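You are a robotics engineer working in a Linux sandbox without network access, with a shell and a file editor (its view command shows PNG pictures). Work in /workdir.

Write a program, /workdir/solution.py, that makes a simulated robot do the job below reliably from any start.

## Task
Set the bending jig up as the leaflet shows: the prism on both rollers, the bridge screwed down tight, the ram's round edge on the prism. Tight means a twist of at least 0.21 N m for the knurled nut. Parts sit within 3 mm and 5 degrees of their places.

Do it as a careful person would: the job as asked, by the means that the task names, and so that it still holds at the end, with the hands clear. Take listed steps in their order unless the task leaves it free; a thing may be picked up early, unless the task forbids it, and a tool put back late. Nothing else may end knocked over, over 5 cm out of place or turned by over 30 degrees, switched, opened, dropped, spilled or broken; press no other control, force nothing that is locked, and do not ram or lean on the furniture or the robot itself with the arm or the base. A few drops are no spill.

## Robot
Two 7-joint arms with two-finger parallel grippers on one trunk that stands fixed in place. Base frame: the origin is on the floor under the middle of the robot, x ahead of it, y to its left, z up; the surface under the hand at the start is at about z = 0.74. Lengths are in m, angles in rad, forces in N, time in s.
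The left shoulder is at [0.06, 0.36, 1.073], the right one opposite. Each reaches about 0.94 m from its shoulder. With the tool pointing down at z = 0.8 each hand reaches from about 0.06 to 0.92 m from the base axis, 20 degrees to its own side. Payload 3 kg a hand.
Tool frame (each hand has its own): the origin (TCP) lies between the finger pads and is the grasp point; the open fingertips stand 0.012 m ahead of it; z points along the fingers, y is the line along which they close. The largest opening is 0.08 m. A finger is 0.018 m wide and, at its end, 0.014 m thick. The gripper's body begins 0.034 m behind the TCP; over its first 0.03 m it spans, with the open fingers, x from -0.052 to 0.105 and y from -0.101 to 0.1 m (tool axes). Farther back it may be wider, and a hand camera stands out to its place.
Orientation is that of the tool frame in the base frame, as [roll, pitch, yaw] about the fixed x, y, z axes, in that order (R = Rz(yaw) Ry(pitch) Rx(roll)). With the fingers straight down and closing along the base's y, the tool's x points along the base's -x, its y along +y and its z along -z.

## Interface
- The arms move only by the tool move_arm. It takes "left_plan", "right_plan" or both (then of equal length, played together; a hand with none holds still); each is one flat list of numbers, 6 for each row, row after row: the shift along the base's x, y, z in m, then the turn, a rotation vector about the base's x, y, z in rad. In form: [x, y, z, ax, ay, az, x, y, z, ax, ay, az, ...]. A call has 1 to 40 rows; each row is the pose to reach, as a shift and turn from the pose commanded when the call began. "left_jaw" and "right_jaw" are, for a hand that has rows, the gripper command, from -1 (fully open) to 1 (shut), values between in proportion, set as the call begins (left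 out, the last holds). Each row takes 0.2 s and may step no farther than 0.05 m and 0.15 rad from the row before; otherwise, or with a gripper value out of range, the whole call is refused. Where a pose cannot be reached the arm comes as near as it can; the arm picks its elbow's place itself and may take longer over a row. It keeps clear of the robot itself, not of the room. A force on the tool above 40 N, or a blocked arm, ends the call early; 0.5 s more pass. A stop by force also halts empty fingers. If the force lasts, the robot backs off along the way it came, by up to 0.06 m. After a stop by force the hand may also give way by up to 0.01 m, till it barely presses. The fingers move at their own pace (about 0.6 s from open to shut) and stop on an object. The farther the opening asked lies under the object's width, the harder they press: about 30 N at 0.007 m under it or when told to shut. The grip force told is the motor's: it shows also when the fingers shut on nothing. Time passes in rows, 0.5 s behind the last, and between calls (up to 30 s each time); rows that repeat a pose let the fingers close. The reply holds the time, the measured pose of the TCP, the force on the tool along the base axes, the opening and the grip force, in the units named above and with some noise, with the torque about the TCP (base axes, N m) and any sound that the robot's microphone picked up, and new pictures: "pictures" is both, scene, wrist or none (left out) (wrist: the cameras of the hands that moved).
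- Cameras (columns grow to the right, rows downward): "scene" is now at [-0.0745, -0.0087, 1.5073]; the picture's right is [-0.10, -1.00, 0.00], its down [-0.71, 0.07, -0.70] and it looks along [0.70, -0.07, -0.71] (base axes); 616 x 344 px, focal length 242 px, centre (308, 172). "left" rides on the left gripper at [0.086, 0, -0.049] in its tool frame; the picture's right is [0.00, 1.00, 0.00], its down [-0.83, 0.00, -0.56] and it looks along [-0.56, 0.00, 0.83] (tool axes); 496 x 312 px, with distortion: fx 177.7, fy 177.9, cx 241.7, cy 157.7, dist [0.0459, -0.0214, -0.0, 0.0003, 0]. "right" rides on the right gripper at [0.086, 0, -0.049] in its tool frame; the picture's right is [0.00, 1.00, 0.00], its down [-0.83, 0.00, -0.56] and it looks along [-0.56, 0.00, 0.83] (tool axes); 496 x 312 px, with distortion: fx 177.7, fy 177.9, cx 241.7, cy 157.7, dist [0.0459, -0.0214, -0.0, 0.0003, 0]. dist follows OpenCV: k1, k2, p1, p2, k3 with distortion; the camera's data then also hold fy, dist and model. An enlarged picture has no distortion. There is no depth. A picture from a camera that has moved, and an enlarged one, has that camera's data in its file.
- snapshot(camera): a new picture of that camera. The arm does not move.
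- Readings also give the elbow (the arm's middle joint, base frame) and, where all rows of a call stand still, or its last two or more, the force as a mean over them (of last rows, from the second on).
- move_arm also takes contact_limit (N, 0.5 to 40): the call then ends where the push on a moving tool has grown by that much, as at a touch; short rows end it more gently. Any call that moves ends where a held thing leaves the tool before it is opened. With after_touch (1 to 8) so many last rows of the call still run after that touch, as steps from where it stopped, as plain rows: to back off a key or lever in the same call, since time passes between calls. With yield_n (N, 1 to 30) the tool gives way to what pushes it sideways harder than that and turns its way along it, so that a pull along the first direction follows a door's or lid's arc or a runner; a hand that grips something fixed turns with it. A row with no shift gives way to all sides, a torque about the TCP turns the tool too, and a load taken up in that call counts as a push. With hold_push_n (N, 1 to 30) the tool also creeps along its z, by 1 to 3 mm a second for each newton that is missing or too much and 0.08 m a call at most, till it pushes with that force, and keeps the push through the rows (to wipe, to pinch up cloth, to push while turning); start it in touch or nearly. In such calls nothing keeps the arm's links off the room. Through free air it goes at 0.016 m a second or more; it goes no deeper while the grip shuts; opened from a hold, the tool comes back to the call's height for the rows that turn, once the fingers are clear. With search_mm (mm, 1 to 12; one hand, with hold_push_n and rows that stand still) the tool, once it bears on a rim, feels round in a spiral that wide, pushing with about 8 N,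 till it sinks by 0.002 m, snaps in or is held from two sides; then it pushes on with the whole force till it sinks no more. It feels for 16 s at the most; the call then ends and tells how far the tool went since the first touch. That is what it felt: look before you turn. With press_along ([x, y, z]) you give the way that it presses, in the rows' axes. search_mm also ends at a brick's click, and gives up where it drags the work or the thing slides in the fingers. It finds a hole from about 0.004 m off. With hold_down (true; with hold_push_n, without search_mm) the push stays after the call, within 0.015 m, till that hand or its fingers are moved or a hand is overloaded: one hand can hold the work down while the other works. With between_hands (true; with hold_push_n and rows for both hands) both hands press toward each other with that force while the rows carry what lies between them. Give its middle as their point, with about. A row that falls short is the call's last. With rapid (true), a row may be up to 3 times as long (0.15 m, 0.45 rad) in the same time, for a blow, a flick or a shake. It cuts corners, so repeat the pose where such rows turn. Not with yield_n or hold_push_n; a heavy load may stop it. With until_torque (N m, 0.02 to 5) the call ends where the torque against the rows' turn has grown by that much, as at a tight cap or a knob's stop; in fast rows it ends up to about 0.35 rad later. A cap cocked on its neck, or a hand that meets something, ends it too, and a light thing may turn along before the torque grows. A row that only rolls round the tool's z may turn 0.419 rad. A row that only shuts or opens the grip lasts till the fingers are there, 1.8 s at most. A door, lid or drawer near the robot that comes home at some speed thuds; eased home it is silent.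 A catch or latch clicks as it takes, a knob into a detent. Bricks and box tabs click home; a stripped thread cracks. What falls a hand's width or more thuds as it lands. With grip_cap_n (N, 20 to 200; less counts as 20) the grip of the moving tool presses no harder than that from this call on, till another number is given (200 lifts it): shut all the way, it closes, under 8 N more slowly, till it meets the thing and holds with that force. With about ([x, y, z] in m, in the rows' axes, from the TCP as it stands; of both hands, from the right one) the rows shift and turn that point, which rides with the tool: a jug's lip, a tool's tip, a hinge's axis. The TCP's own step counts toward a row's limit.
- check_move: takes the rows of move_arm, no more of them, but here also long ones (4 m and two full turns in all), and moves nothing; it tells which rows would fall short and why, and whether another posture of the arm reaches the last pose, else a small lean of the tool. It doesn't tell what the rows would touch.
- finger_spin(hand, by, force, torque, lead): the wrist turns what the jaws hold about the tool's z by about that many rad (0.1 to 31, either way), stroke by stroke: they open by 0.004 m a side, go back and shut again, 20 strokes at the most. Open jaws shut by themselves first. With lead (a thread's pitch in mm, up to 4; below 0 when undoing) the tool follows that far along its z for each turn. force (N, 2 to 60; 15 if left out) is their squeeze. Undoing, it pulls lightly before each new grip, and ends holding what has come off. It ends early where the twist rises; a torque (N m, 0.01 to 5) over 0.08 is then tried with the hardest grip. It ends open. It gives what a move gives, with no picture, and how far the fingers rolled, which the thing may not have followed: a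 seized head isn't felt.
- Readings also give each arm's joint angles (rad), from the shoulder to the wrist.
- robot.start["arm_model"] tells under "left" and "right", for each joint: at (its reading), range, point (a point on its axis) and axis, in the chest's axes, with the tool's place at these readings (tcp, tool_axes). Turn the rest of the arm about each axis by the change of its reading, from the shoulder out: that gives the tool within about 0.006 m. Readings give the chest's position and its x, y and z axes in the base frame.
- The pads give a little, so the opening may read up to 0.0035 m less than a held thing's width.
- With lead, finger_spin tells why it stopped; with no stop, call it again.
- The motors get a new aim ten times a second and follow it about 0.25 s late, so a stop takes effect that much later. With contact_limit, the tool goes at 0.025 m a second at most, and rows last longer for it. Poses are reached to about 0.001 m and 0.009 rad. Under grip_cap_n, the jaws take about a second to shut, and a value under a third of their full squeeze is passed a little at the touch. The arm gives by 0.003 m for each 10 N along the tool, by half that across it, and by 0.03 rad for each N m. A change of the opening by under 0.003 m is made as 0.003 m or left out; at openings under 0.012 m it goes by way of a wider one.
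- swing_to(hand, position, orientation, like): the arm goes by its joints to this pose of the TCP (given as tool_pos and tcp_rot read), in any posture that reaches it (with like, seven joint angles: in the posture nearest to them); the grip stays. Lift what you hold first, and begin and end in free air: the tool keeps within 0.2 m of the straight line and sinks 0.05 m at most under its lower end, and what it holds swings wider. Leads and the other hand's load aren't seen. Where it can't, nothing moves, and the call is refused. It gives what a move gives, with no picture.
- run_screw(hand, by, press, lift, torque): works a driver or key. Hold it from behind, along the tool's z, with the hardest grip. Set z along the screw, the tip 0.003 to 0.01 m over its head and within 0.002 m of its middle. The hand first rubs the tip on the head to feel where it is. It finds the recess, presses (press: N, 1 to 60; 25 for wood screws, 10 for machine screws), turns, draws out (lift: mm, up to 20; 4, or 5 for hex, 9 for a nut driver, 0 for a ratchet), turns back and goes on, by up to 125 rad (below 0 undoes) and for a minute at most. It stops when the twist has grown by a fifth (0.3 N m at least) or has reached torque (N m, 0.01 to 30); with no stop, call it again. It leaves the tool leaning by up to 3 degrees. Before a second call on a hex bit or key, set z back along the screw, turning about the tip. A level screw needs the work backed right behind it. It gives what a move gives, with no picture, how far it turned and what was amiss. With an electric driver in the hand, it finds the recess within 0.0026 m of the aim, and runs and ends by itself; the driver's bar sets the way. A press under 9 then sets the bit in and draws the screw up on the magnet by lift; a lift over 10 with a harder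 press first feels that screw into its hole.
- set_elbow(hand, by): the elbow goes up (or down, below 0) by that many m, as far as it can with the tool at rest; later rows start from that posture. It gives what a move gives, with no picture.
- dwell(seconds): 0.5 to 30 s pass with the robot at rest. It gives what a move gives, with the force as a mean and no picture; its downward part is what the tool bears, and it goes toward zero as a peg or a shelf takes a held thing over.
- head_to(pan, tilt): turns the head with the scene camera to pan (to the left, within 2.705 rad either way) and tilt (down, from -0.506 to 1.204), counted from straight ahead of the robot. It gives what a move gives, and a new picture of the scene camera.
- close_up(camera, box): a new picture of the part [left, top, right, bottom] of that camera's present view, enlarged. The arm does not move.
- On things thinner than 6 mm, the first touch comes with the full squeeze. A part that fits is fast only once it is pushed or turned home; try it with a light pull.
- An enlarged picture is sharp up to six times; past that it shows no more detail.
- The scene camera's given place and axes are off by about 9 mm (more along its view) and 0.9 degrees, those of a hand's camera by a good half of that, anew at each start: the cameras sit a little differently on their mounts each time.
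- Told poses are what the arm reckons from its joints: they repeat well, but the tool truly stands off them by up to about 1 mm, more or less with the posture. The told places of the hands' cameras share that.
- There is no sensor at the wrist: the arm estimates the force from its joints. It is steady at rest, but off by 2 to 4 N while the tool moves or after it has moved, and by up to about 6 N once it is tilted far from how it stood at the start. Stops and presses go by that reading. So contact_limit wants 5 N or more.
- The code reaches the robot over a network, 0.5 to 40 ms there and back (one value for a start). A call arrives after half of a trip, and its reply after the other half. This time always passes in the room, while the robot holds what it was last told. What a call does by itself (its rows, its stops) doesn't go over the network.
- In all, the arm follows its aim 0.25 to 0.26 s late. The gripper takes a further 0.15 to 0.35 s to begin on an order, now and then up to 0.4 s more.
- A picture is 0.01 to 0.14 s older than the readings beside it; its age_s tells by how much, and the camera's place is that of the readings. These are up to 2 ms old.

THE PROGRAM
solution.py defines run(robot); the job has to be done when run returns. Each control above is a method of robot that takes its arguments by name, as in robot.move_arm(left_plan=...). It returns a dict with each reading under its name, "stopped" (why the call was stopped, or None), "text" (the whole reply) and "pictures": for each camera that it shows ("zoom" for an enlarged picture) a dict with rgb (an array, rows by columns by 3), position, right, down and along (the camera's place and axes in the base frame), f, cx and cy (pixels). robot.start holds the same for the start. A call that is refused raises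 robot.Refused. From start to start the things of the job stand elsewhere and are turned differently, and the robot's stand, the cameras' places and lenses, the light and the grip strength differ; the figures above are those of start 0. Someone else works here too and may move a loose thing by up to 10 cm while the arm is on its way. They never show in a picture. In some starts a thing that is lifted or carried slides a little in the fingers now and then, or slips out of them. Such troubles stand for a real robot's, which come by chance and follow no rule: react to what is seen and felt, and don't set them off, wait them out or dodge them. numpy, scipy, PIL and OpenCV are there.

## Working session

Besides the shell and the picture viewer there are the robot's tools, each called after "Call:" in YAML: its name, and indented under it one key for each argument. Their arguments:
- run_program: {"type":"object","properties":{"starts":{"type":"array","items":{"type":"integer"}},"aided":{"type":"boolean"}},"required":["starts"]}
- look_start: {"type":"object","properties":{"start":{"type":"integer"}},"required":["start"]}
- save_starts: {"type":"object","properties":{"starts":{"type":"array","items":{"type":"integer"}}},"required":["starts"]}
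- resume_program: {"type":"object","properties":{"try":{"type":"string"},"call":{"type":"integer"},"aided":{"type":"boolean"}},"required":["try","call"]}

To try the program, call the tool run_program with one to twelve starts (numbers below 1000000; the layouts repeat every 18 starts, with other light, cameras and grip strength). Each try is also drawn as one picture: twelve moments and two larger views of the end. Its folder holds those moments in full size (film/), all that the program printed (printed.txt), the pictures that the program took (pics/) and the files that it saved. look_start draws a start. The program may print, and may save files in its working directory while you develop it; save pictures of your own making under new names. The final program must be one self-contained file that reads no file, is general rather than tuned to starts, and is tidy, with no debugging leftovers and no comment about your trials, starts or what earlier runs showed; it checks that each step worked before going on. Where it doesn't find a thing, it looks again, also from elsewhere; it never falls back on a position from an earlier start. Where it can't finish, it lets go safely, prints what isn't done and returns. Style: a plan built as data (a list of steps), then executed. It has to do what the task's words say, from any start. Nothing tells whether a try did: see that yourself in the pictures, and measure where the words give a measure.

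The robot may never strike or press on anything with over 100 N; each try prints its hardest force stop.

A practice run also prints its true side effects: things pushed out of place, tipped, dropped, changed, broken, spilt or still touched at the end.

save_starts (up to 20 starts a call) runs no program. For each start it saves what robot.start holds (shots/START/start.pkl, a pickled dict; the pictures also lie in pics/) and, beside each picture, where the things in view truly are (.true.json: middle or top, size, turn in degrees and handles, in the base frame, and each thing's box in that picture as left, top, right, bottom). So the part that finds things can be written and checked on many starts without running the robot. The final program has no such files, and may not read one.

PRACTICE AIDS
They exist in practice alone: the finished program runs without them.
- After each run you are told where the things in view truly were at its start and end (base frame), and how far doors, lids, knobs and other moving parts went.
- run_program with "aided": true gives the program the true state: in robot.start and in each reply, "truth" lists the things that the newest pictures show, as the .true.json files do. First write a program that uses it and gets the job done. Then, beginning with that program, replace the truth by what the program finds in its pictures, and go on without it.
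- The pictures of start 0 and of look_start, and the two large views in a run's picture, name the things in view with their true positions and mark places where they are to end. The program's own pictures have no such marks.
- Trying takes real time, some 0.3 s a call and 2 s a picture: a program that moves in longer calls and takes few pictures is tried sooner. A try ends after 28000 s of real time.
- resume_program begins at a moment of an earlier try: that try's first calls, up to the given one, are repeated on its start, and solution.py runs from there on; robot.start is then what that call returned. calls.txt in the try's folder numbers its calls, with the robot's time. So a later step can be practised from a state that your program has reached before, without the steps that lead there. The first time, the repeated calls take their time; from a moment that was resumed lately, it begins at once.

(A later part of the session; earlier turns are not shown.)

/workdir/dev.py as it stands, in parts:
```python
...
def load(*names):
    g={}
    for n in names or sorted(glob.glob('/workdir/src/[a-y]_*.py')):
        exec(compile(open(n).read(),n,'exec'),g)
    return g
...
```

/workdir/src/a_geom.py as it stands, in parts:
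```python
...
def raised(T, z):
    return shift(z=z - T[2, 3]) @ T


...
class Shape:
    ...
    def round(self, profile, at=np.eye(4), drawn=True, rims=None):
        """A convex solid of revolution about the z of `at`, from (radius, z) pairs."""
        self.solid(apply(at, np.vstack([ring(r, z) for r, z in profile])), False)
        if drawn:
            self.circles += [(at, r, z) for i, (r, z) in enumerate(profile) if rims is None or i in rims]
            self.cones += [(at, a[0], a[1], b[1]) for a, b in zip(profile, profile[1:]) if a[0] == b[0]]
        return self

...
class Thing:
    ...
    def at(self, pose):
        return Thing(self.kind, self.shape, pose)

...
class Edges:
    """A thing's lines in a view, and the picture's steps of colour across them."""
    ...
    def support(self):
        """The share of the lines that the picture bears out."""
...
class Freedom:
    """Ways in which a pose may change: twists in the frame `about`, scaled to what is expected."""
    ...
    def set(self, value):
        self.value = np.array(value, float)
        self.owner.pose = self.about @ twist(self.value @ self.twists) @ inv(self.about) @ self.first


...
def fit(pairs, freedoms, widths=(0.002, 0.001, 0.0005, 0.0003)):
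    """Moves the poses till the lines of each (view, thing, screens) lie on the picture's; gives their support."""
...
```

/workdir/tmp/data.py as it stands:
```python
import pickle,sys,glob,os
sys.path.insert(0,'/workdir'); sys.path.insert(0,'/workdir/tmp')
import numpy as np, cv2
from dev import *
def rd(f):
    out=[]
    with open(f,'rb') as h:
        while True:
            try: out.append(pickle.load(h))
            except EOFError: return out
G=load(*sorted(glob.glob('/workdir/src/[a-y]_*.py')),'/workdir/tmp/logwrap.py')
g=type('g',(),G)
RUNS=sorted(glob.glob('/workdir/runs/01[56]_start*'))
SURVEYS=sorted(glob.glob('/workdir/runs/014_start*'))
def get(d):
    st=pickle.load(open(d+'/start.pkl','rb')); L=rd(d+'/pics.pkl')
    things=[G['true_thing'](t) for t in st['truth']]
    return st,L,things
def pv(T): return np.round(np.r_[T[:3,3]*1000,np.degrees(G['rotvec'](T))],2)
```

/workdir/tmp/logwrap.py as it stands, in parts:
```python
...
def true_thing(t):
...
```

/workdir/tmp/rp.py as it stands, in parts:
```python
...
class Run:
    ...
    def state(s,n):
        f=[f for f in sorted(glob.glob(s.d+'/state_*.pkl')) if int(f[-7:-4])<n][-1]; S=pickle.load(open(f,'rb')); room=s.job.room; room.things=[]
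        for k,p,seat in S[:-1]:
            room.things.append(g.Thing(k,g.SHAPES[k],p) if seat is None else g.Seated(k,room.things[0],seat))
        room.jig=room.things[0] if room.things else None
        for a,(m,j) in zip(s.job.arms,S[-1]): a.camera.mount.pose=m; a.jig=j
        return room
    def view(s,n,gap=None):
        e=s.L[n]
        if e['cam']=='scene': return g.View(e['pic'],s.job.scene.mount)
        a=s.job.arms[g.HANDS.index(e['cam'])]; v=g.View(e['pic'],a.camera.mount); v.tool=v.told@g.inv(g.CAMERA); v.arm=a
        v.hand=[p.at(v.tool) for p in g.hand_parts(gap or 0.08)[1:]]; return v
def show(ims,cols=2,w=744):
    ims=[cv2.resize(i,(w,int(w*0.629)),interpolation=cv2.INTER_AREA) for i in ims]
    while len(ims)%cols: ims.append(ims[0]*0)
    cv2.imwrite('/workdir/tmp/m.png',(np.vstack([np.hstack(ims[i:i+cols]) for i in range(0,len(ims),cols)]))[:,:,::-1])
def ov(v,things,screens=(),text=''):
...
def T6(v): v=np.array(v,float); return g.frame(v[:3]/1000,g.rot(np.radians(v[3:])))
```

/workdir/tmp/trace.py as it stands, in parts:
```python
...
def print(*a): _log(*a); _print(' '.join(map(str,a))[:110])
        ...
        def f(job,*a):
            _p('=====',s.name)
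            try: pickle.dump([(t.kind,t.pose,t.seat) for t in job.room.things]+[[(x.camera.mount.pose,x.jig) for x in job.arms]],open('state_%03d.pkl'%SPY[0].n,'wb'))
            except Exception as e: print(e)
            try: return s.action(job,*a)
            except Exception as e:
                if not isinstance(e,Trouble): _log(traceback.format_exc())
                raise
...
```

Call:
run_program:
  starts: [12,5,15,3,8,10,16,17,19,27,20,25]
  aided: true

```text
start 12: the program ran to its end; ended at 701 s after 383 calls; force stops 0; side effects: none; picture: runs/020_start12/film.png
truly, at the start (base frame, m): support roller middle [0.581, 0.282, 0.761], turned -100.0 degrees; support roller middle [0.57, 0.221, 0.761], turned -100.0 degrees; concrete prism middle [0.532, -0.251, 0.76], turned 116.0 degrees; blue bridge middle [0.694, -0.14, 0.749], turned -122.0 degrees; loading ram middle [0.93, -0.233, 0.75], turned 86.0 degrees; knurled nut middle [0.671, 0.407, 0.747], turned 116.0 degrees; knurled nut middle [0.666, 0.316, 0.749], turned 47.0 degrees; parts board middle [0.61, 0.246, 0.75], turned -100.0 degrees; wooden holder middle [0.743, -0.25, 0.754], turned -90.0 degrees; bending jig base middle [0.708, 0.04, 0.81], turned -90.0 degrees
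truly, at the end (base frame, m): support roller middle [0.708, -0.01, 0.78], turned -90.0 degrees; support roller middle [0.707, 0.09, 0.78], turned -90.0 degrees; concrete prism middle [0.707, 0.04, 0.805], turned -90.0 degrees; blue bridge middle [0.708, 0.04, 0.854], turned -90.0 degrees; loading ram middle [0.708, 0.041, 0.863], turned 90.0 degrees; knurled nut middle [0.756, 0.04, 0.87], turned 58.0 degrees; knurled nut middle [0.66, 0.04, 0.87], turned -64.0 degrees; parts board middle [0.61, 0.245, 0.75], turned -100.0 degrees
stand the ram on the prism: the ram didn't come up (stopped in row 7 (right hand): the held thing left the too
The jig is set up.

start 5: the program ran to its end; ended at 914 s after 492 calls; force stops 3, the hardest at 46 N; side effects: none; picture: runs/020_start5/film.png
truly, at the start (base frame, m): support roller middle [0.774, 0.224, 0.761], turned -94.0 degrees; support roller middle [0.769, 0.163, 0.761], turned -94.0 degrees; concrete prism middle [0.623, -0.276, 0.76], turned -85.0 degrees; blue bridge middle [0.878, -0.119, 0.749], turned 8.0 degrees; loading ram middle [0.59, -0.121, 0.75], turned -36.0 degrees; knurled nut middle [0.654, 0.012, 0.747], turned 81.0 degrees; knurled nut middle [0.606, 0.184, 0.747], turned 161.0 degrees; bending jig base middle [0.758, -0.01, 0.81], turned -90.0 degrees; wooden holder middle [0.793, -0.3, 0.754], turned -90.0 degrees
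truly, at the end (base frame, m): support roller middle [0.763, 0.043, 0.78], turned -102.0 degrees; concrete prism middle [0.753, -0.006, 0.805], turned -102.0 degrees; blue bridge middle [0.753, -0.006, 0.854], turned -102.0 degrees; loading ram middle [0.59, -0.121, 0.75], turned -36.0 degrees; knurled nut middle [0.8, -0.017, 0.87], turned 37.0 degrees; knurled nut middle [0.706, 0.003, 0.871], turned 34.0 degrees
set a nut on the far post: the nut doesn't go in
screw the near nut tight: the nut isn't between the pads
screw the near nut tight: the jig doesn't show where it stood
screw the near nut tight: the jig doesn't show where it stood
screw the near nut tight: the jig doesn't show where it stood
screw the near nut tight: the jig doesn't show where it stood
Not done: screw the near nut tight; stand the ram on the prism; take the hands clear

start 15: the program ran to its end; ended at 870 s after 427 calls; force stops 0; side effects: none; picture: runs/020_start15/film.png
truly, at the start (base frame, m): support roller middle [0.717, 0.264, 0.761], turned -76.0 degrees; support roller middle [0.732, 0.205, 0.761], turned -76.0 degrees; concrete prism middle [0.543, -0.241, 0.76], turned -88.0 degrees; blue bridge middle [0.572, -0.057, 0.749], turned 17.0 degrees; loading ram middle [0.744, -0.391, 0.75], turned -13.0 degrees; knurled nut middle [0.811, -0.046, 0.747], turned 163.0 degrees; knurled nut middle [0.507, 0.163, 0.747], turned 148.0 degrees; wooden holder middle [0.743, -0.3, 0.754], turned -90.0 degrees; parts board middle [0.759, 0.243, 0.75], turned -76.0 degrees; bending jig base middle [0.708, -0.01, 0.81], turned -90.0 degrees
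truly, at the end (base frame, m): support roller middle [0.708, 0.04, 0.78], turned -90.0 degrees; support roller middle [0.708, -0.061, 0.78], turned -90.0 degrees; concrete prism middle [0.709, -0.01, 0.805], turned -90.0 degrees; blue bridge middle [0.708, -0.011, 0.854], turned 90.0 degrees; loading ram middle [0.708, -0.01, 0.863], turned 90.0 degrees; knurled nut middle [0.756, -0.01, 0.87], turned 20.0 degrees; knurled nut middle [0.66, -0.01, 0.87], turned 124.0 degrees
stand the ram on the prism: the ram can't be put down the way it lies in the hand
The jig is set up.

start 3: the program ran to its end; ended at 699 s after 388 calls; force stops 0; side effects: none; picture: runs/020_start3/film.png
truly, at the start (base frame, m): support roller middle [0.526, 0.283, 0.761], turned -102.0 degrees; support roller middle [0.514, 0.223, 0.761], turned -102.0 degrees; concrete prism middle [0.467, -0.214, 0.76], turned 149.0 degrees; blue bridge middle [0.787, -0.173, 0.749], turned 37.0 degrees; loading ram middle [0.488, -0.067, 0.75], turned -2.0 degrees; knurled nut middle [0.53, -0.002, 0.747], turned 13.0 degrees; knurled nut middle [0.59, 0.284, 0.755], turned 22.0 degrees; parts board middle [0.554, 0.246, 0.75], turned -102.0 degrees; wooden holder middle [0.693, -0.3, 0.754], turned -90.0 degrees; bending jig base middle [0.658, -0.01, 0.81], turned -90.0 degrees
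truly, at the end (base frame, m): support roller middle [0.658, -0.06, 0.78], turned -90.0 degrees; support roller middle [0.658, 0.04, 0.78], turned -90.0 degrees; concrete prism middle [0.658, -0.009, 0.805], turned -90.0 degrees; blue bridge middle [0.658, -0.01, 0.854], turned 90.0 degrees; loading ram middle [0.658, -0.01, 0.863], turned -90.0 degrees; knurled nut middle [0.61, -0.01, 0.87], turned -22.0 degrees; knurled nut middle [0.706, -0.01, 0.87], turned -18.0 degrees; parts board middle [0.554, 0.246, 0.75], turned -102.0 degrees; wooden holder middle [0.693, -0.3, 0.754], turned -90.0 degrees
lay the prism on the rollers: the right arm stopped on its way (stopped in row 8 (right hand): the held thing 
lay the prism on the rollers: the prism doesn't show in the right hand
stand the ram on the prism: the right arm stopped on its way (stopped in row 31 (right hand): the held thing l
The jig is set up.

start 8: the program ran to its end; ended at 16 s after 20 calls; force stops 0; side effects: none; picture: runs/020_start8/film.png
truly, at the start (base frame, m): support roller middle [0.689, 0.294, 0.761], turned -89.0 degrees; support roller middle [0.69, 0.233, 0.761], turned -89.0 degrees; concrete prism middle [0.599, -0.202, 0.76], turned 32.0 degrees; blue bridge middle [0.781, -0.147, 0.749], turned 57.0 degrees; loading ram middle [0.569, -0.064, 0.75], turned 59.0 degrees; knurled nut middle [0.533, 0.306, 0.747], turned 119.0 degrees; knurled nut middle [0.851, 0.27, 0.747], turned -29.0 degrees; wooden holder middle [0.743, -0.25, 0.754], turned -90.0 degrees; bending jig base middle [0.708, 0.04, 0.81], turned -90.0 degrees
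truly, at the end (base frame, m): support roller middle [0.689, 0.294, 0.761], turned -89.0 degrees; support roller middle [0.69, 0.233, 0.761], turned -89.0 degrees; concrete prism middle [0.599, -0.202, 0.76], turned 32.0 degrees; blue bridge middle [0.781, -0.147, 0.749], turned 57.0 degrees; loading ram middle [0.569, -0.064, 0.75], turned 59.0 degrees; knurled nut middle [0.533, 0.306, 0.747], turned 119.0 degrees; knurled nut middle [0.851, 0.27, 0.747], turned -29.0 degrees; wooden holder middle [0.743, -0.25, 0.754], turned -90.0 degrees; bending jig base middle [0.708, 0.04, 0.81], turned -90.0 degrees
find the things: the left arm has no clear way
find the things: the left arm has no clear way
find the things: the left arm has no clear way
find the things: the left arm has no clear way
find the things: the left arm has no clear way
let go and take the hands clear: the left arm has no clear way
let go and take the hands clear: the left arm has no clear way
let go and take the hands clear: the left arm has no clear way
let go and take the hands clear: the left arm has no clear way
let go and take the hands clear: the left arm has no clear way
Not done: find the things; bring the parts within reach; lay the right roller in its saddle; lay the left roll

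start 10: the program ran to its end; ended at 601 s after 323 calls; force stops 0; side effects: none; picture: runs/020_start10/film.png
truly, at the start (base frame, m): support roller middle [0.645, 0.287, 0.761], turned -103.0 degrees; support roller middle [0.632, 0.227, 0.761], turned -103.0 degrees; concrete prism middle [0.498, -0.177, 0.76], turned 72.0 degrees; blue bridge middle [0.633, -0.182, 0.749], turned 80.0 degrees; loading ram middle [0.668, -0.413, 0.75], turned 95.0 degrees; knurled nut middle [0.462, 0.264, 0.747], turned -79.0 degrees; knurled nut middle [0.712, 0.119, 0.747], turned -12.0 degrees; parts board middle [0.673, 0.249, 0.75], turned -103.0 degrees; wooden holder middle [0.693, -0.3, 0.754], turned -90.0 degrees; bending jig base middle [0.658, -0.01, 0.81], turned -90.0 degrees; leaflet middle [0.91, 0.015, 0.873], turned -94.0 degrees
truly, at the end (base frame, m): support roller middle [0.657, -0.06, 0.78], turned -90.0 degrees; support roller middle [0.657, 0.04, 0.78], turned -90.0 degrees; concrete prism middle [0.657, -0.01, 0.805], turned 90.0 degrees; blue bridge middle [0.657, -0.01, 0.854], turned 90.0 degrees; loading ram middle [0.657, -0.009, 0.863], turned 90.0 degrees; knurled nut middle [0.706, -0.01, 0.87], turned -120.0 degrees; knurled nut middle [0.61, -0.01, 0.87], turned 14.0 degrees; wooden holder middle [0.693, -0.3, 0.754], turned -90.0 degrees; parts board middle [0.673, 0.25, 0.75], turned -103.0 degrees
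The jig is set up.

start 16: the program ran to its end; ended at 674 s after 371 calls; force stops 0; side effects: none; picture: runs/020_start16/film.png
truly, at the start (base frame, m): support roller middle [0.603, 0.331, 0.761], turned -111.0 degrees; support roller middle [0.581, 0.274, 0.761], turned -111.0 degrees; concrete prism middle [0.489, 0.086, 0.76], turned -161.0 degrees; blue bridge middle [0.474, -0.129, 0.749], turned -161.0 degrees; loading ram middle [0.683, -0.126, 0.75], turned -103.0 degrees; knurled nut middle [0.886, 0.315, 0.747], turned 1.0 degrees; knurled nut middle [0.672, 0.274, 0.755], turned -7.0 degrees; wooden holder middle [0.743, -0.25, 0.754], turned -90.0 degrees; bending jig base middle [0.708, 0.04, 0.81], turned -90.0 degrees; parts board middle [0.625, 0.29, 0.75], turned -111.0 degrees; leaflet middle [0.935, 0.01, 0.873], turned -99.0 degrees
truly, at the end (base frame, m): support roller middle [0.708, -0.01, 0.78], turned -90.0 degrees; support roller middle [0.708, 0.09, 0.78], turned -90.0 degrees; concrete prism middle [0.708, 0.04, 0.805], turned 90.0 degrees; blue bridge middle [0.708, 0.04, 0.854], turned -90.0 degrees; loading ram middle [0.708, 0.04, 0.863], turned 90.0 degrees; knurled nut middle [0.66, 0.04, 0.87], turned -48.0 degrees; knurled nut middle [0.756, 0.04, 0.87], turned -89.0 degrees; parts board middle [0.625, 0.29, 0.75], turned -111.0 degrees
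stand the ram on the prism: the ram doesn't come to rest over its seat
The jig is set up.

start 17: the program ran to its end; ended at 702 s after 371 calls; force stops 0; side effects: none; picture: runs/020_start17/film.png
truly, at the start (base frame, m): support roller middle [0.577, 0.252, 0.761], turned -91.0 degrees; support roller middle [0.576, 0.191, 0.761], turned -91.0 degrees; concrete prism middle [0.436, 0.056, 0.76], turned 107.0 degrees; blue bridge middle [0.407, -0.238, 0.749], turned 50.0 degrees; loading ram middle [0.509, -0.366, 0.75], turned -119.0 degrees; knurled nut middle [0.695, 0.28, 0.751], turned -84.0 degrees; knurled nut middle [0.433, 0.202, 0.747], turned 128.0 degrees; parts board middle [0.612, 0.221, 0.75], turned -91.0 degrees; wooden holder middle [0.643, -0.3, 0.754], turned -90.0 degrees; bending jig base middle [0.608, -0.01, 0.81], turned -90.0 degrees; leaflet middle [0.852, -0.054, 0.873], turned -105.0 degrees
truly, at the end (base frame, m): support roller middle [0.607, -0.06, 0.78], turned -90.0 degrees; support roller middle [0.608, 0.04, 0.78], turned -90.0 degrees; concrete prism middle [0.608, -0.01, 0.805], turned 90.0 degrees; blue bridge middle [0.607, -0.01, 0.854], turned 90.0 degrees; loading ram middle [0.607, -0.009, 0.863], turned 90.0 degrees; knurled nut middle [0.56, -0.01, 0.87], turned -166.0 degrees; knurled nut middle [0.656, -0.01, 0.87], turned 102.0 degrees; wooden holder middle [0.643, -0.3, 0.754], turned -90.0 degrees; parts board middle [0.612, 0.221, 0.75], turned -91.0 degrees
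The jig is set up.

start 19: the program ran to its end; ended at 578 s after 317 calls; force stops 0; side effects: none; picture: runs/020_start19/film.png
truly, at the start (base frame, m): support roller middle [0.655, 0.299, 0.761], turned -91.0 degrees; support roller middle [0.654, 0.238, 0.761], turned -91.0 degrees; concrete prism middle [0.817, -0.364, 0.76], turned 148.0 degrees; blue bridge middle [0.512, 0.127, 0.749], turned 4.0 degrees; loading ram middle [0.444, -0.13, 0.75], turned -117.0 degrees; knurled nut middle [0.49, 0.232, 0.747], turned 171.0 degrees; knurled nut middle [0.516, 0.337, 0.747], turned 3.0 degrees; parts board middle [0.69, 0.268, 0.75], turned -91.0 degrees; wooden holder middle [0.743, -0.25, 0.754], turned -90.0 degrees; bending jig base middle [0.708, 0.04, 0.81], turned -90.0 degrees
truly, at the end (base frame, m): support roller middle [0.708, -0.01, 0.78], turned -90.0 degrees; support roller middle [0.707, 0.089, 0.78], turned -90.0 degrees; concrete prism middle [0.709, 0.039, 0.805], turned -90.0 degrees; blue bridge middle [0.708, 0.04, 0.854], turned 90.0 degrees; loading ram middle [0.708, 0.04, 0.863], turned 90.0 degrees; knurled nut middle [0.66, 0.04, 0.87], turned 128.0 degrees; knurled nut middle [0.756, 0.04, 0.87], turned -57.0 degrees; parts board middle [0.69, 0.269, 0.75], turned -91.0 degrees
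The jig is set up.

start 27: the program ran to its end; ended at 725 s after 391 calls; force stops 0; side effects: none; picture: runs/020_start27/film.png
truly, at the start (base frame, m): support roller middle [0.7, 0.343, 0.761], turned -90.0 degrees; support roller middle [0.7, 0.282, 0.761], turned -90.0 degrees; concrete prism middle [0.629, -0.151, 0.76], turned 98.0 degrees; blue bridge middle [0.804, -0.114, 0.749], turned -96.0 degrees; loading ram middle [0.529, -0.093, 0.75], turned -45.0 degrees; knurled nut middle [0.587, 0.162, 0.747], turned 35.0 degrees; knurled nut middle [0.609, 0.412, 0.747], turned -28.0 degrees; wooden holder middle [0.743, -0.2, 0.754], turned -90.0 degrees; parts board middle [0.735, 0.312, 0.75], turned -90.0 degrees; bending jig base middle [0.708, 0.09, 0.81], turned -90.0 degrees
truly, at the end (base frame, m): support roller middle [0.707, 0.039, 0.78], turned -90.0 degrees; support roller middle [0.707, 0.14, 0.78], turned -90.0 degrees; concrete prism middle [0.706, 0.089, 0.805], turned 89.0 degrees; blue bridge middle [0.707, 0.09, 0.854], turned -91.0 degrees; loading ram middle [0.707, 0.09, 0.863], turned 90.0 degrees; knurled nut middle [0.659, 0.09, 0.87], turned 5.0 degrees; knurled nut middle [0.755, 0.089, 0.87], turned -56.0 degrees
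lay the right roller in its saddle: the left arm stopped on its way (stopped in row 4 (left hand): the held th
The jig is set up.

start 20: the program ran to its end; ended at 686 s after 392 calls; force stops 0; side effects: none; picture: runs/020_start20/film.png
truly, at the start (base frame, m): support roller middle [0.586, 0.299, 0.761], turned -105.0 degrees; support roller middle [0.57, 0.239, 0.761], turned -105.0 degrees; concrete prism middle [0.431, -0.095, 0.76], turned 49.0 degrees; blue bridge middle [0.567, -0.286, 0.749], turned -65.0 degrees; loading ram middle [0.722, -0.158, 0.75], turned -151.0 degrees; knurled nut middle [0.652, 0.328, 0.752], turned 175.0 degrees; knurled nut middle [0.639, -0.097, 0.747], turned 94.0 degrees; parts board middle [0.612, 0.26, 0.75], turned -105.0 degrees; wooden holder middle [0.693, -0.25, 0.754], turned -90.0 degrees; bending jig base middle [0.658, 0.04, 0.81], turned -90.0 degrees; leaflet middle [0.853, 0.144, 0.873], turned -91.0 degrees
truly, at the end (base frame, m): support roller middle [0.658, -0.011, 0.78], turned -91.0 degrees; support roller middle [0.66, 0.088, 0.78], turned -91.0 degrees; concrete prism middle [0.659, 0.04, 0.805], turned 89.0 degrees; blue bridge middle [0.659, 0.039, 0.854], turned -91.0 degrees; loading ram middle [0.658, 0.04, 0.863], turned 89.0 degrees; knurled nut middle [0.611, 0.04, 0.87], turned -50.0 degrees; knurled nut middle [0.707, 0.038, 0.87], turned 72.0 degrees; parts board middle [0.611, 0.259, 0.75], turned -105.0 degrees
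set a nut on the near post: the nut didn't come up (stopped in row 5 (left hand): the held thing left the tool
The jig is set up.

start 25: the program ran to its end; ended at 597 s after 333 calls; force stops 0; side effects: none; picture: runs/020_start25/film.png
truly, at the start (base frame, m): support roller middle [0.676, 0.234, 0.761], turned -81.0 degrees; support roller middle [0.686, 0.174, 0.761], turned -81.0 degrees; concrete prism middle [0.625, -0.239, 0.76], turned -38.0 degrees; blue bridge middle [0.461, -0.289, 0.749], turned 37.0 degrees; loading ram middle [0.768, -0.218, 0.75], turned 62.0 degrees; knurled nut middle [0.431, 0.034, 0.747], turned 140.0 degrees; knurled nut middle [0.661, 0.092, 0.747], turned -124.0 degrees; wooden holder middle [0.693, -0.35, 0.754], turned -90.0 degrees; parts board middle [0.716, 0.209, 0.75], turned -81.0 degrees; bending jig base middle [0.658, -0.06, 0.81], turned -90.0 degrees; leaflet middle [0.942, -0.084, 0.873], turned -90.0 degrees
truly, at the end (base frame, m): support roller middle [0.658, -0.111, 0.78], turned -91.0 degrees; concrete prism middle [0.659, -0.061, 0.805], turned 89.0 degrees; blue bridge middle [0.658, -0.061, 0.854], turned 90.0 degrees; loading ram middle [0.659, -0.06, 0.863], turned -90.0 degrees; knurled nut middle [0.707, -0.062, 0.87], turned 97.0 degrees; knurled nut middle [0.611, -0.06, 0.87], turned -144.0 degrees; wooden holder middle [0.693, -0.35, 0.754], turned -90.0 degrees
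The jig is set up.
```

```bash
cd /workdir; head -12 runs/020_start8/trace.txt | cut -c1-150; grep -n "=====" runs/020_start5/trace.txt | tail -9 | head -5; awk '/set a nut on the far post/{f=1} f' runs/020_start5/trace.txt | cut -c1-200 | grep -v "STOP" | head -75
```

```text
   0    0 ===== find the things
   2    2  relax [-0.707 -0.276 -0.143  2.592 -0.054  0.826 -0.808] 
find the things: the left arm has no clear way
   2    2 recover > 
   4    4  relax [-0.609 -0.281 -0.243  2.59  -0.093  0.827 -0.78 ] 
find the things: the left arm has no clear way
   4    4 recover > 
   6    5  relax [-0.55  -0.286 -0.302  2.59  -0.115  0.829 -0.763] 
find the things: the left arm has no clear way
   6    5 recover > 
   8    7  relax [-0.506 -0.29  -0.346  2.59  -0.133  0.831 -0.749] 
find the things: the left arm has no clear way
139: 162  271 ===== set a nut on the far post
203: 239  397 ===== set a nut on the far post
227: 268  457 ===== screw the far nut tight
239: 374  678 ===== set a nut on the near post
260: 401  721 ===== screw the near nut tight
 162  271 ===== set a nut on the far post
 162  271 choose_grip left [608.2, 187.1, 756.9] yaw -15 lean 10 > [804.2, -9.9, 888.3] yaw -30 lean 10 op 48 {} 
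 166  282  measure True [0.99] nut [606.9, 182.1, 747.5] yaw 14 tilt 0 err [0.9, -1.9, 0.5] tilt 0 
 166  282 hover False (cpu 8)
 166  282 choose_grip left [605.8, 182.4, 756.9] yaw -16 lean 10 > [805.6, -11.6, 887.4] yaw -29 lean 10 op 48 {} 
 169  292  measure True [0.98, 0.99] nut [606.9, 182.1, 747.5] yaw -5 tilt 0 err [0.9, -1.9, 0.5] tilt 0 
 169  292 hover False 
 169  292 choose_grip left [605.8, 182.5, 756.9] yaw -20 lean 10 > [805.6, -11.6, 887.4] yaw -29 lean 10 op 48 {} 
 172  300  measure True [0.99, 0.99, 0.99] nut [606.8, 182.1, 747.5] yaw 16 tilt 0 err [0.8, -1.9, 0.5] tilt 0 
 172  300 hover False 
 172  300 choose_grip left [605.7, 182.4, 757.0] yaw -14 lean 10 > [805.6, -11.6, 887.4] yaw -29 lean 10 op 48 {} 
 175  309  measure True [0.97, 0.97, 0.92] nut [606.8, 182.2, 747.5] yaw 16 tilt 0 err [0.8, -1.8, 0.5] tilt 0 
 175  309 hover True 
 178  320  measure True [0.75, 0.89, 0.92] nut [606.6, 182.6, 747.6] yaw 22 tilt 1 err [0.6, -1.4, 0.6] tilt 0 
 182  326  measure_load [0.92] [0.1, -2.4, 18.4, -44.0, -164.4, 4.0] err [2.5, -2.6, -0.9] tilt 1 
 182  326 take True gap 26.5 
 185  329   measure_load [0.96] [-0.1, -2.5, 18.5, -44.1, -164.6, 3.7] err [4.3, -0.3, -0.4] tilt 1 
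 185  329   measure_jig [0.46, 0.72] d [0.3, 0.6, 0.3, 0.0, 0.0, 0.0] err [1.3, -3.1, 0.3] tilt 0 tool [804.6, -8.6, 915.3] yaw -29 lean 10 
 187  331   measure_load [0.99] [-0.0, -2.5, 18.5, -44.0, -164.4, 3.5] err [4.0, -0.4, -1.2] tilt 1 
 187  331   measure_jig [0.44, 0.8] d [0.2, 0.6, 0.0, -0.0, -0.0, 0.1] err [1.4, -3.0, 0.0] tilt 0 tool [806.4, -8.6, 903.5] yaw -29 lean 10 
 188  333  aim [805.7, -8.6, 888.8] yaw -29 lean 10 
 190  336  move False {'contact_limit': 8.0} rows 10 at [805.6, -9.0, 897.6] yaw -29 lean 10 short 13.5 mm 0.01 F [2.  1.9 1.2] T [-0.17  0.27 -0.21] q [ 0.48  1.12 -0.05  0.79  0.06  1.06 -0.07] 
 194  338   measure_load [0.99] [0.1, -2.5, 18.5, -43.9, -164.0, 3.7] err [4.1, -0.5, -0.5] tilt 1 
 194  338   measure_jig [0.52, 0.67] d [0.3, 0.7, 0.3, 0.0, -0.0, 0.0] err [1.4, -3.1, 0.3] tilt 0 tool [805.5, -8.7, 914.2] yaw -29 lean 10 
 196  340   measure_load [0.98] [0.0, -2.5, 18.5, -43.9, -164.0, 3.7] err [3.4, -0.5, -1.2] tilt 1 
 196  340   measure_jig [0.5, 0.75] d [0.2, 1.0, 0.1, -0.0, -0.0, 0.1] err [1.7, -3.0, 0.1] tilt 0 tool [805.7, -7.8, 903.5] yaw -29 lean 10 
 197  342  aim [806.0, -8.5, 888.8] yaw -29 lean 10 
 199  345  move False {'contact_limit': 8.0} rows 10 at [807.0, -9.1, 897.1] yaw -29 lean 11 short 11.8 mm 0.00 F [ 0.3 -0.6  0.2] T [ 0.04 -0.06 -0.18] q [ 0.48  1.11 -0.04  0.81  0.05  1.04 -0.07] 
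 203  347   measure_load [0.98] [0.1, -2.5, 18.4, -43.8, -163.6, 3.9] err [3.6, -0.4, -0.5] tilt 1 
 203  347   measure_jig [0.48, 0.7] d [0.3, 0.7, 0.1, -0.0, -0.0, 0.1] err [1.4, -3.1, 0.1] tilt 0 tool [805.9, -8.7, 915.1] yaw -29 lean 11 
 205  350   measure_load [0.98] [0.1, -2.5, 18.4, -43.8, -163.6, 3.9] err [3.6, 0.2, -0.6] tilt 1 
 205  350   measure_jig [0.55, 0.77] d [0.2, 0.7, 0.1, -0.0, -0.0, 0.1] err [1.4, -3.0, 0.1] tilt 0 tool [805.9, -8.1, 903.1] yaw -29 lean 11 
 206  352  aim [805.7, -8.4, 888.7] yaw -29 lean 11 
 208  354  move False {'contact_limit': 8.0} rows 10 at [804.6, -8.3, 897.2] yaw -29 lean 11 short 12.4 mm 0.01 F [ 0.6 -0.8  1.3] T [0.09 0.01 0.  ] q [ 0.48  1.08 -0.04  0.88  0.05  0.99 -0.07] 
 212  357   measure_load [0.98] [0.2, -2.5, 18.4, -43.8, -163.6, 4.0] err [3.9, -0.0, -0.9] tilt 1 
 212  357   measure_jig [1.0, 0.53] d [-1.8, 1.0, 0.1, -0.0, -0.1, 0.2] err [1.8, -0.9, 0.1] tilt 0 tool [805.2, -8.3, 914.7] yaw -29 lean 11 
 214  359   measure_load [0.97] [0.1, -2.5, 18.4, -43.8, -163.6, 4.0] err [4.0, -0.2, -0.9] tilt 1 
 214  359   measure_jig [1.0, 0.53] d [-1.9, 1.2, -0.1, -0.0, -0.1, 0.2] err [2.0, -0.8, -0.1] tilt 0 tool [806.3, -6.5, 902.8] yaw -29 lean 11 
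 215  361  aim [806.3, -6.1, 888.5] yaw -29 lean 11 
 217  364  move False {'contact_limit': 8.0} rows 10 at [806.3, -5.0, 897.3] yaw -29 lean 11 short 12.3 mm 0.01 F [0.7 0.5 2.8] T [ 0.    0.11 -0.42] q [ 0.47  1.09 -0.04  0.85  0.05  1.01 -0.08] 
 221  366   measure_load [0.98] [0.1, -2.5, 18.4, -43.8, -163.6, 4.0] err [4.3, -0.0, -0.6] tilt 1 
 221  366   measure_jig [0.44, 0.77] d [0.3, 1.0, 0.2, -0.0, 0.0, 0.0] err [1.7, -3.2, 0.2] tilt 0 tool [806.6, -6.2, 915.0] yaw -29 lean 11 
 223  368   measure_load [0.97] [0.1, -2.5, 18.4, -43.8, -163.6, 4.0] err [3.2, -0.2, -1.1] tilt 1 
 223  368   measure_jig [0.5, 0.8] d [0.0, 1.0, 0.0, -0.0, 0.0, 0.0] err [1.7, -2.9, 0.0] tilt 0 tool [805.6, -8.5, 902.6] yaw -29 lean 11 
 224  370  aim [806.0, -8.4, 888.7] yaw -29 lean 11 
 226  373  move False {'contact_limit': 8.0} rows 10 at [806.2, -9.8, 897.1] yaw -29 lean 11 short 12.1 mm 0.00 F [0.6 0.8 0.4] T [ 0.02  0.   -0.18] q [ 0.48  1.09 -0.04  0.84  0.04  1.01 -0.07] 
set a nut on the far post: the nut doesn't go in
 227  374 recover > 
 228  376  set_down > 
 230  383   move False {'contact_limit': 8.0} rows 14 at [546.0, 123.7, 757.8] yaw -29 lean 11 short 4.7 mm 0.01 F [ 2.1 -0.5  2.7] T [ 0.17  0.33 -0.11] q [ 0.45  0.56  0.    2.32  0.04  0.06 -0.1 ] 
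 233  388  set_down done 
 239  397  survey 
      board [810.0, 184.3, 750.0] yaw -95 tilt 0 
      holder [786.2, -300.4, 754.0] yaw 89 tilt 0 
      ram [586.7, -120.0, 749.7] yaw -37 tilt 84 err [-3.3, 1.0, -0.3] tilt 84
      nut [547.9, 125.6, 747.5] yaw 0 tilt 0 err [1.9, 2.6, 0.5] tilt 0
      nut [654.5, 13.0, 747.5] yaw 0 tilt 0 err [0.5, 1.0, 0.5] tilt 0 (cpu 13)
 239  397 recover done (cpu 13)
 239  397 ===== set a nut on the far post
 239  397 choose_grip right [653.5, 12.3, 756.9] yaw 30 lean 10 > [806.7, -12.8, 887.4] yaw 31 lean 10 op 48 {} 
 242  416  measure True [0.99] nut [653.2, 11.7, 747.5] yaw 7 tilt 0 err [-0.8, -0.3, 0.5] tilt 0 
 242  416 hover False 
 242  416 choose_grip right [652.1, 11.2, 756.9] yaw 22 lean 10 > [804.2, -11.1, 887.4] yaw 30 lean 10 op 48 {} 
 245  424  measure True [0.99, 1.0] nut [653.1, 11.8, 747.5] yaw -3 tilt 0 err [-0.9, -0.2, 0.5] tilt 0 
 245  424 hover False 
 245  424 choose_grip right [652.0, 11.3, 756.9] yaw 27 lean 10 > [804.2, -11.1, 887.4] yaw 30 lean 10 op 48 {} 
 248  431  measure True [0.99, 1.0, 1.0] nut [653.1, 11.7, 747.5] yaw -3 tilt 0 err [-0.9, -0.3, 0.5] tilt 0 
 248  431 hover True 
 251  440  measure True [0.97, 0.99, 0.95] nut [652.8, 11.5, 747.9] yaw 2 tilt 0 err [-1.2, -0.5, 0.9] tilt 0 
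 255  445  measure_load [0.94] [1.7, 0.0, 16.1, 44.0, -164.2, -3.6] err [-1.0, -1.0, 0.5] tilt 0 
 255  445 take True gap 26.5 
 258  447   measure_load [0.98] [1.1, 0.0, 16.4, 44.0, -164.3, -3.6] err [-1.0, -0.6, 0.2] tilt 1 
 258  447   measure_jig [1.0, 0.91] d [0.6, -0.2, 0.3, 0.0, 0.0, 0.0] err [-0.9, -1.1, 0.3] tilt 0 tool [804.5, -11.5, 913.0] yaw 30 lean 10 
 260  448   measure_load [0.96] [1.1, 0.0, 16.4, 44.1, -164.3, -3.6] err [-1.1, -0.5, 0.3] tilt 1 
 260  448   measure_jig [0.96, 0.94] d [0.4, -0.3, 0.4, 0.0, 0.0, -0.0] err [-1.0, -1.0, 0.4] tilt 0 tool [803.2, -11.3, 901.2] yaw 30 lean 10 
```

```bash
cd /workdir && sed -n '227,285p' runs/020_start5/trace.txt | cut -c1-210 | grep -v "until_torque\|torque grew"; grep calibrate runs/020_start5/trace.txt | cut -c1-130; python3 -c "
import pickle; s=pickle.load(open('runs/020_start8/start.pkl','rb')); print({k:v for k,v in s.items() if k.startswith(('left','right'))})"
```

```text
 268  457 ===== screw the far nut tight
 268  457 choose_stance right [30. 20.] 
 271  460 measure_jig [0.9, 0.0] d [-0.1, -0.2, 0.2, 0.0, -0.0, 0.0] err [-0.9, -0.4, 0.2] tilt 0 tool [803.9, -10.9, 913.9] yaw 30 lean 20 
 374  678  measure_jig [0.91, 1.0] d [0.5, -0.4, 0.2, -0.0, 0.0, -0.0] err [-1.1, -1.0, 0.2] tilt 0 tool [803.0, -10.5, 919.0] yaw 14 lean 20 
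 374  678  misfit 0.5 mm 0.9 deg [0.1 0.1 0.4] sup [0.96, 0.99] 
 374  678 inspect True 
 374  678 ===== set a nut on the near post
 374  678 choose_grip left [544.4, 123.1, 755.0] yaw -30 lean 0 > [709.0, -11.1, 885.7] yaw -30 lean 0 op 48 {} 
 378  688  measure True [0.92] nut [545.9, 120.4, 747.5] yaw 8 tilt 0 err [-0.1, -2.6, 0.5] tilt 0 
 378  688 hover False 
 378  688 choose_grip left [545.9, 120.4, 755.0] yaw -22 lean 0 > [710.7, -13.5, 885.5] yaw -29 lean 0 op 48 {} 
 381  694  measure True [0.91, 0.8] nut [546.0, 120.3, 747.5] yaw 6 tilt 0 err [-0.0, -2.7, 0.5] tilt 0 
 381  694 hover True 
 384  703  measure True [0.89, 0.75, 0.81] nut [545.9, 120.6, 747.6] yaw 12 tilt 1 err [-0.1, -2.4, 0.6] tilt 0 
 388  707  measure_load [0.92] [-2.8, -2.2, 16.4, -46.6, -173.8, 0.4] err [2.7, -3.0, -2.1] tilt 0 
 388  707 take True gap 27.0 
 391  710   measure_load [0.95] [-2.9, -2.5, 16.5, -46.5, -173.7, 0.3] err [3.1, -2.3, -2.1] tilt 1 
 391  710   measure_jig [0.74, 0.67] d [-0.1, 0.3, -0.2, 0.0, -0.0, -0.0] err [1.0, -2.8, -0.2] tilt 0 tool [708.8, -10.7, 912.9] yaw -29 lean 0 
 393  711   measure_load [0.96] [-2.8, -2.5, 16.4, -46.5, -173.7, 0.1] err [2.9, -2.9, -1.9] tilt 1 
 393  711   measure_jig [0.74, 0.72] d [-0.5, 0.4, 0.0, -0.0, -0.1, -0.2] err [1.2, -2.2, 0.0] tilt 0 tool [709.7, -9.2, 901.0] yaw -29 lean 0 
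 394  713  aim [710.0, -9.1, 887.0] yaw -29 lean 0 
   [396 t=716] STOP stopped in row 10 (left hand): the force on the tool changed by as much as was asked; the 
 396  716  move False {'contact_limit': 8.0} rows 10 at [711.5, -8.8, 885.6] yaw -30 lean 0 short 2.5 mm 0.00 F [ 4.1 -0.5  2. ] T [ 0.03  0.16 -0.12] q [ 0.5   0.84  0.02  1.29 -0.01  1.01 -0.  ] 
 396  716 insert [711.5, -8.8, 885.6] yaw -30 lean 0 F [ 4.1 -0.5  2. ] 
 401  721  measure_jig [0.74, 0.0, 0.98, 0.86, 0.78, 0.0, 0.88, 0.85] d [-0.2, 0.0, -0.3, -0.3, -0.3, -0.3] err [1.1, -2.3, -0.3] tilt 0 tool [711.2, -8.8, 936.3] yaw -30 lean 0 
 401  721  misfit 0.9 mm 1.5 deg [ 0.5 -0.3 -0.6] sup [0.93, 0.97] 
 401  721 inspect True 
 401  721 ===== screw the near nut tight
 401  721 choose_stance left [-30.   0.] 
 404  726 measure_jig [0.74, 1.0, 0.96, 0.93, 0.53, 0.0, 0.97, 0.8] d [-0.3, 0.3, -0.8, -0.4, -0.1, -0.2] err [1.5, -2.3, -0.8] tilt 0 tool [710.4, -13.9, 913.5] yaw -30 lean 0 
 440  801 move False {} rows 1 at [718.1, -12.5, 878.0] yaw 152 lean 1 short 6.1 mm 0.01 F [-4.4  2.5  7.7] T [-0.05  0.   -0.17] q [ 0.16  0.96  0.54  1.22 -0.49  1.08 -2.9 ] 
   [443 t=807] STOP stopped in row 1 (left hand): the force on the tool passed its limit at 42 N (the readings
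 443  807 move False {} rows 1 at [701.9, -10.2, 874.1] yaw 80 lean 0 short 6.3 mm 0.01 F [-12.8   3.3   2.1] T [-0.09 -0.22  0.06] q [ 0.74  0.86 -0.31  1.32  0.28  1.01  1.77] 
   [445 t=810] STOP stopped in row 3 (left hand): the force on the tool passed its limit at 46 N (the readings
 445  810 move False {} rows 10 at [707.3, -10.6, 884.0] yaw 13 lean 2 short 7.7 mm 1.16 F [-7.7 12.  -3.3] T [ 0.35 -0.06 -0.01] q [ 0.6   0.86 -0.11  1.26  0.08  1.06  0.71] 
 446  814 move False {} rows 1 at [714.6, -17.4, 885.3] yaw -55 lean 1 short 8.8 mm 0.03 F [ 0.5  1.  -0.9] T [ 0.02  0.16 -0.21] q [ 0.44  0.87  0.11  1.23 -0.08  1.04 -0.39] 
 452  823 move False {} rows 1 at [716.0, -18.0, 879.9] yaw -0 lean 1 short 6.8 mm 0.03 F [0.5 0.2 1.7] T [ 0.16  0.05 -0.08] q [ 0.56  0.88 -0.04  1.23  0.02  1.02  0.51] 
   [460 t=840] STOP stopped in row 1 (left hand): the force on the tool passed its limit at 40 N (the readings
 460  840 move False {} rows 1 at [706.1, -18.3, 876.4] yaw 72 lean 0 short 7.4 mm 0.01 F [-3.6 -7.4  4.7] T [-0.03 -0.01 -0.06] q [ 0.71  0.88 -0.26  1.27  0.23  1.03  1.67] 
screw the near nut tight: the nut isn't between the pads
 460  840 recover > 
 461  841  move False {} rows 1 at [704.8, -12.7, 874.6] yaw 71 lean 1 short 6.0 mm 0.01 F [-4.3 -1.5  0.9] T [ 0.19  0.24 -0.19] q [ 0.7   0.87 -0.26  1.28  0.22  1.03  1.66] 
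 465  849  survey 
      board [809.2, 184.1, 750.0] yaw -95 tilt 0 
      holder [786.0, -300.4, 754.0] yaw 89 tilt 0 
      ram [587.0, -120.1, 749.7] yaw -37 tilt 84 err [-3.0, 0.9, -0.3] tilt 84 
 465  849 recover done 
 465  849 ===== screw the near nut tight
 465  849 choose_stance right [30.  0.] 
   9   18 calibrate [0.73 0.78 0.75] mount [-0.7, 4.5, -8.4, 1.2, -0.1, 0.5] jig jig [758.7, -12.8, 810.0] yaw -89 tilt 0 err [0.7
  16   40 calibrate [0.77 0.77 0.85] mount [-3.6, 0.5, 8.6, 0.3, -0.2, -0.2] jig jig [757.3, -10.6, 810.0] yaw -90 tilt 0 err [-0.
  18   51 calibrate [0.88] mount [0.4, 3.0, 5.0, -1.0, 0.1, -0.6] jig jig [757.3, -10.6, 810.0] yaw -90 tilt 0 err [-0.7, -0.6, 0.
{'left_tool_pos': [0.3372, 0.6752, 0.9921], 'left_tcp_rot': [3.141, 0.0, 3.142], 'left_wrist_force': [0.0, 0.0, 0.0], 'left_torque': [0.0, 0.0, 0.0], 'left_finger_gap': 0.08, 'left_finger_force': 0.1, 'left_joint angles': [-0.867, -0.274, 0.017, 2.592, 0.007, 0.824, -0.853], 'left_elbow': [0.0569, 0.354, 1.4001], 'right_tool_pos': [0.6621, -0.1378, 1.0518], 'right_tcp_rot': [-3.138, 0.003, -3.14], 'right_wrist_force': [0.0, 0.0, 0.0], 'right_torque': [0.0, 0.0, 0.0], 'right_finger_gap': 0.08, 'right_finger_force': 0.0, 'right_joint angles': [0.279, 0.298, 0.084, 1.721, -0.031, 1.121, 0.374], 'right_elbow': [0.2229, -0.306, 1.3509]}
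```

```bash
cd /workdir/tmp && cat > t7.py <<'E'
from rp import *
r=Run('020_start5'); room=r.state(30); a=r.job.arms[0]
vs=[r.view(n) for n in (5,7,9)]
print([g.Edges(v,v.hand[0],.001).support() for v in vs], [pv(v.tool).round(0).tolist() for v in vs])
jig=room.jig.at(a.jig)
ims=[ov(vs[0],[jig]+vs[0].hand),ov(vs[1],[jig]+vs[1].hand)]
true=[g.true_thing(t) for t in r.start['truth'] if 'jig' in t['name']][0]; true.pose=g.raised(true.pose,g.LEVEL)
best=[]
for k in range(12):
    a.camera.mount.pose=np.eye(4); f=g.Freedom(a.camera.mount,(0.009,0.009,0.02,0.02,0.02,0.02)); f.set(np.random.default_rng(k).uniform(-.6,.6,6))
    s=g.fit([(v,true,v.hand) for v in vs]+[(v,v.hand[0],()) for v in vs],[f],(0.004,0.003,0.002,0.001,0.0005,0.0003)); best.append((np.mean(s),np.round(s,2).tolist(),pv(a.camera.mount.pose).tolist()))
for b in sorted(best)[::-1][:4]: print(b)
a.camera.mount.pose=T6(max(best)[2]); ims+=[ov(vs[0],[true]+vs[0].hand),ov(vs[1],[true]+vs[1].hand)]
show(ims)
E
OMP_NUM_THREADS=1 python3 t7.py
```

```text
[0.5454545454545454, 0.5454545454545454, 0.6363636363636364] [[728.0, 14.0, 950.0, 31.0, 177.0, 0.0], [770.0, 55.0, 950.0, 103.0, 147.0, -0.0], [695.0, -68.0, 950.0, -44.0, 164.0, 4.0]]
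(np.float64(0.6681515781171292), [0.65, 0.49, 0.64, 0.73, 0.73, 0.77], [1.8, -0.55, -9.15, 0.33, -0.09, 0.56])
(np.float64(0.662185917574697), [0.67, 0.5, 0.62, 0.73, 0.68, 0.77], [1.82, -0.47, -9.18, 0.38, -0.1, 0.56])
(np.float64(0.6354543886556915), [0.54, 0.49, 0.69, 0.77, 0.64, 0.68], [4.72, 1.77, -5.07, 0.81, -0.62, 0.29])
(np.float64(0.520161793649387), [0.46, 0.38, 0.58, 0.53, 0.63, 0.53], [1.73, 3.01, -0.13, 0.49, -0.58, -0.02])
```

View /workdir/tmp/m.png

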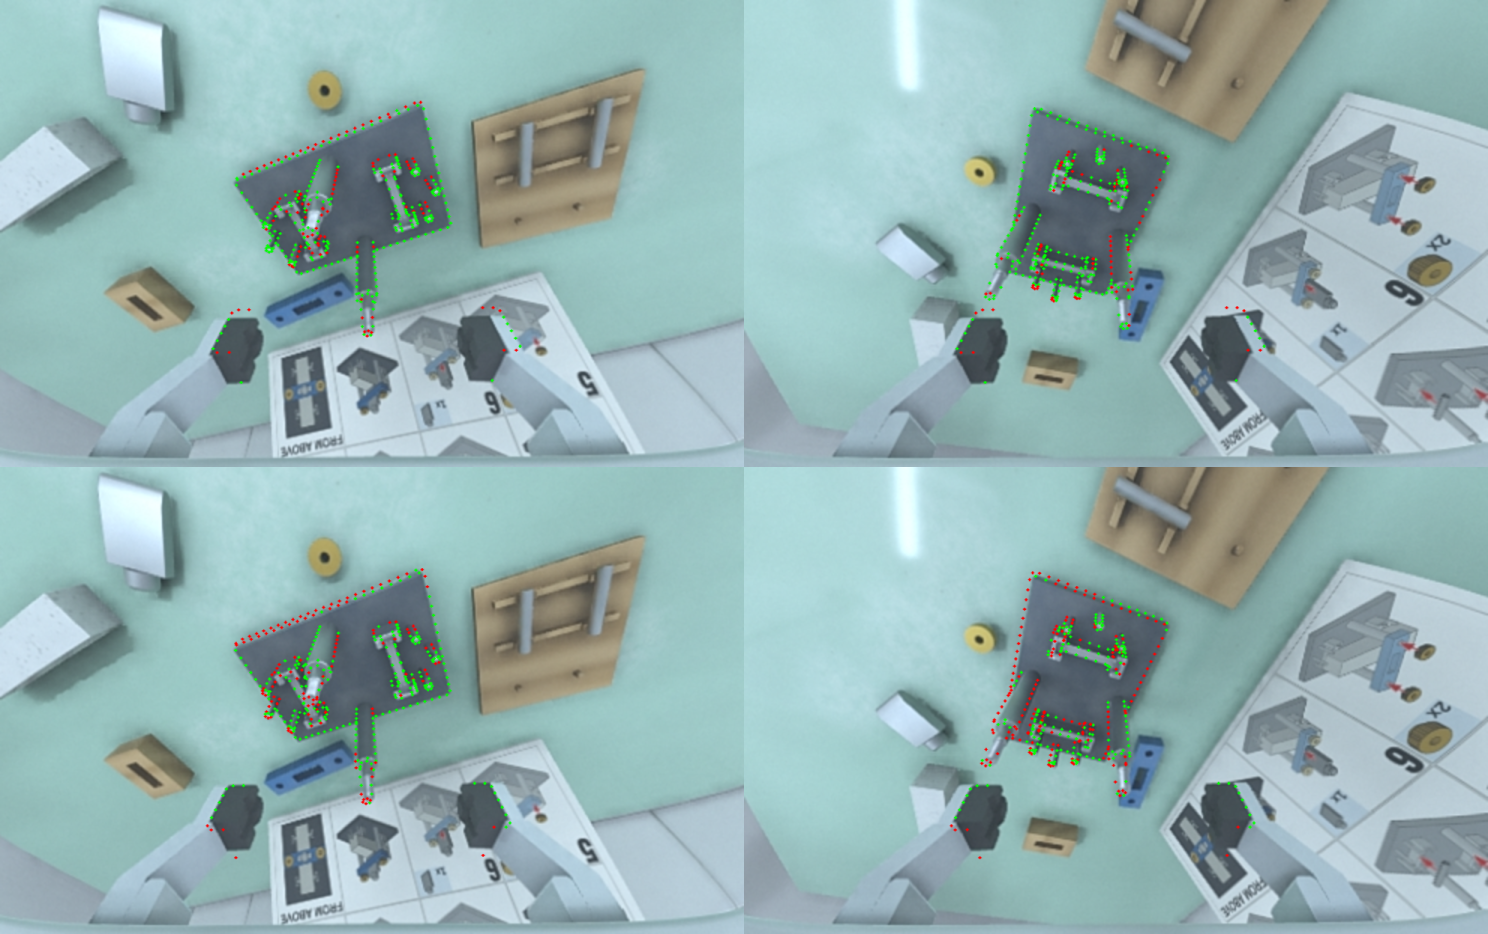

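```bash
cd /workdir/tmp && cat > t8.py <<'E'
from rp import *
r=Run('020_start5'); room=r.state(30); a=r.job.arms[0]
for n in (5,7,9): p=r.L[n]['pic']; print({k:(np.round(v,4).tolist() if not isinstance(v,str) else v) for k,v in p.items() if k not in('rgb','right','down','along','position')})
vs=[r.view(n) for n in (5,7,9)]
true=[g.true_thing(t) for t in r.start['truth'] if 'jig' in t['name']][0]; true.pose=g.raised(true.pose,g.LEVEL)
for v in vs:
    best=[]
    for k in range(10):
        a.camera.mount.pose=np.eye(4); f=g.Freedom(a.camera.mount,(0.009,0.009,0.02,0.02,0.02,0.02)); f.set(np.random.default_rng(k).uniform(-.6,.6,6))
        s=g.fit([(v,true,v.hand)],[f],(0.004,0.003,0.002,0.001,0.0005,0.0003)); best.append((np.mean(s),pv(a.camera.mount.pose).tolist()))
    print(max(best))
E
OMP_NUM_THREADS=1 python3 t8.py; cat ../runs/020_start5/pics/*005*left*.json 2>/dev/null | head -30; ls ../runs/020_start5/pics | head
```

```text
{'f': 177.7, 'cx': 241.7, 'cy': 157.7, 'fy': 177.9, 'dist': [0.0459, -0.0214, -0.0, 0.0003, 0.0], 'model': 'radial', 'age_s': 0.017}
{'f': 177.7, 'cx': 241.7, 'cy': 157.7, 'fy': 177.9, 'dist': [0.0459, -0.0214, -0.0, 0.0003, 0.0], 'model': 'radial', 'age_s': 0.04}
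{'f': 177.7, 'cx': 241.7, 'cy': 157.7, 'fy': 177.9, 'dist': [0.0459, -0.0214, -0.0, 0.0003, 0.0], 'model': 'radial', 'age_s': 0.047}
(np.float64(0.7270341207349081), [1.04, -1.55, -10.12, 0.31, -0.0, 0.86])
(np.float64(0.712707182320442), [1.07, -1.65, -9.67, 0.49, -0.38, 0.63])
(np.float64(0.8095238095238095), [1.48, 0.14, -11.17, -0.06, -0.03, 0.82])
000_left.json
000_left.png
000_right.json
000_right.png
000_scene.json
000_scene.png
004_zoom.json
004_zoom.png
007_left.json
007_left.png
```

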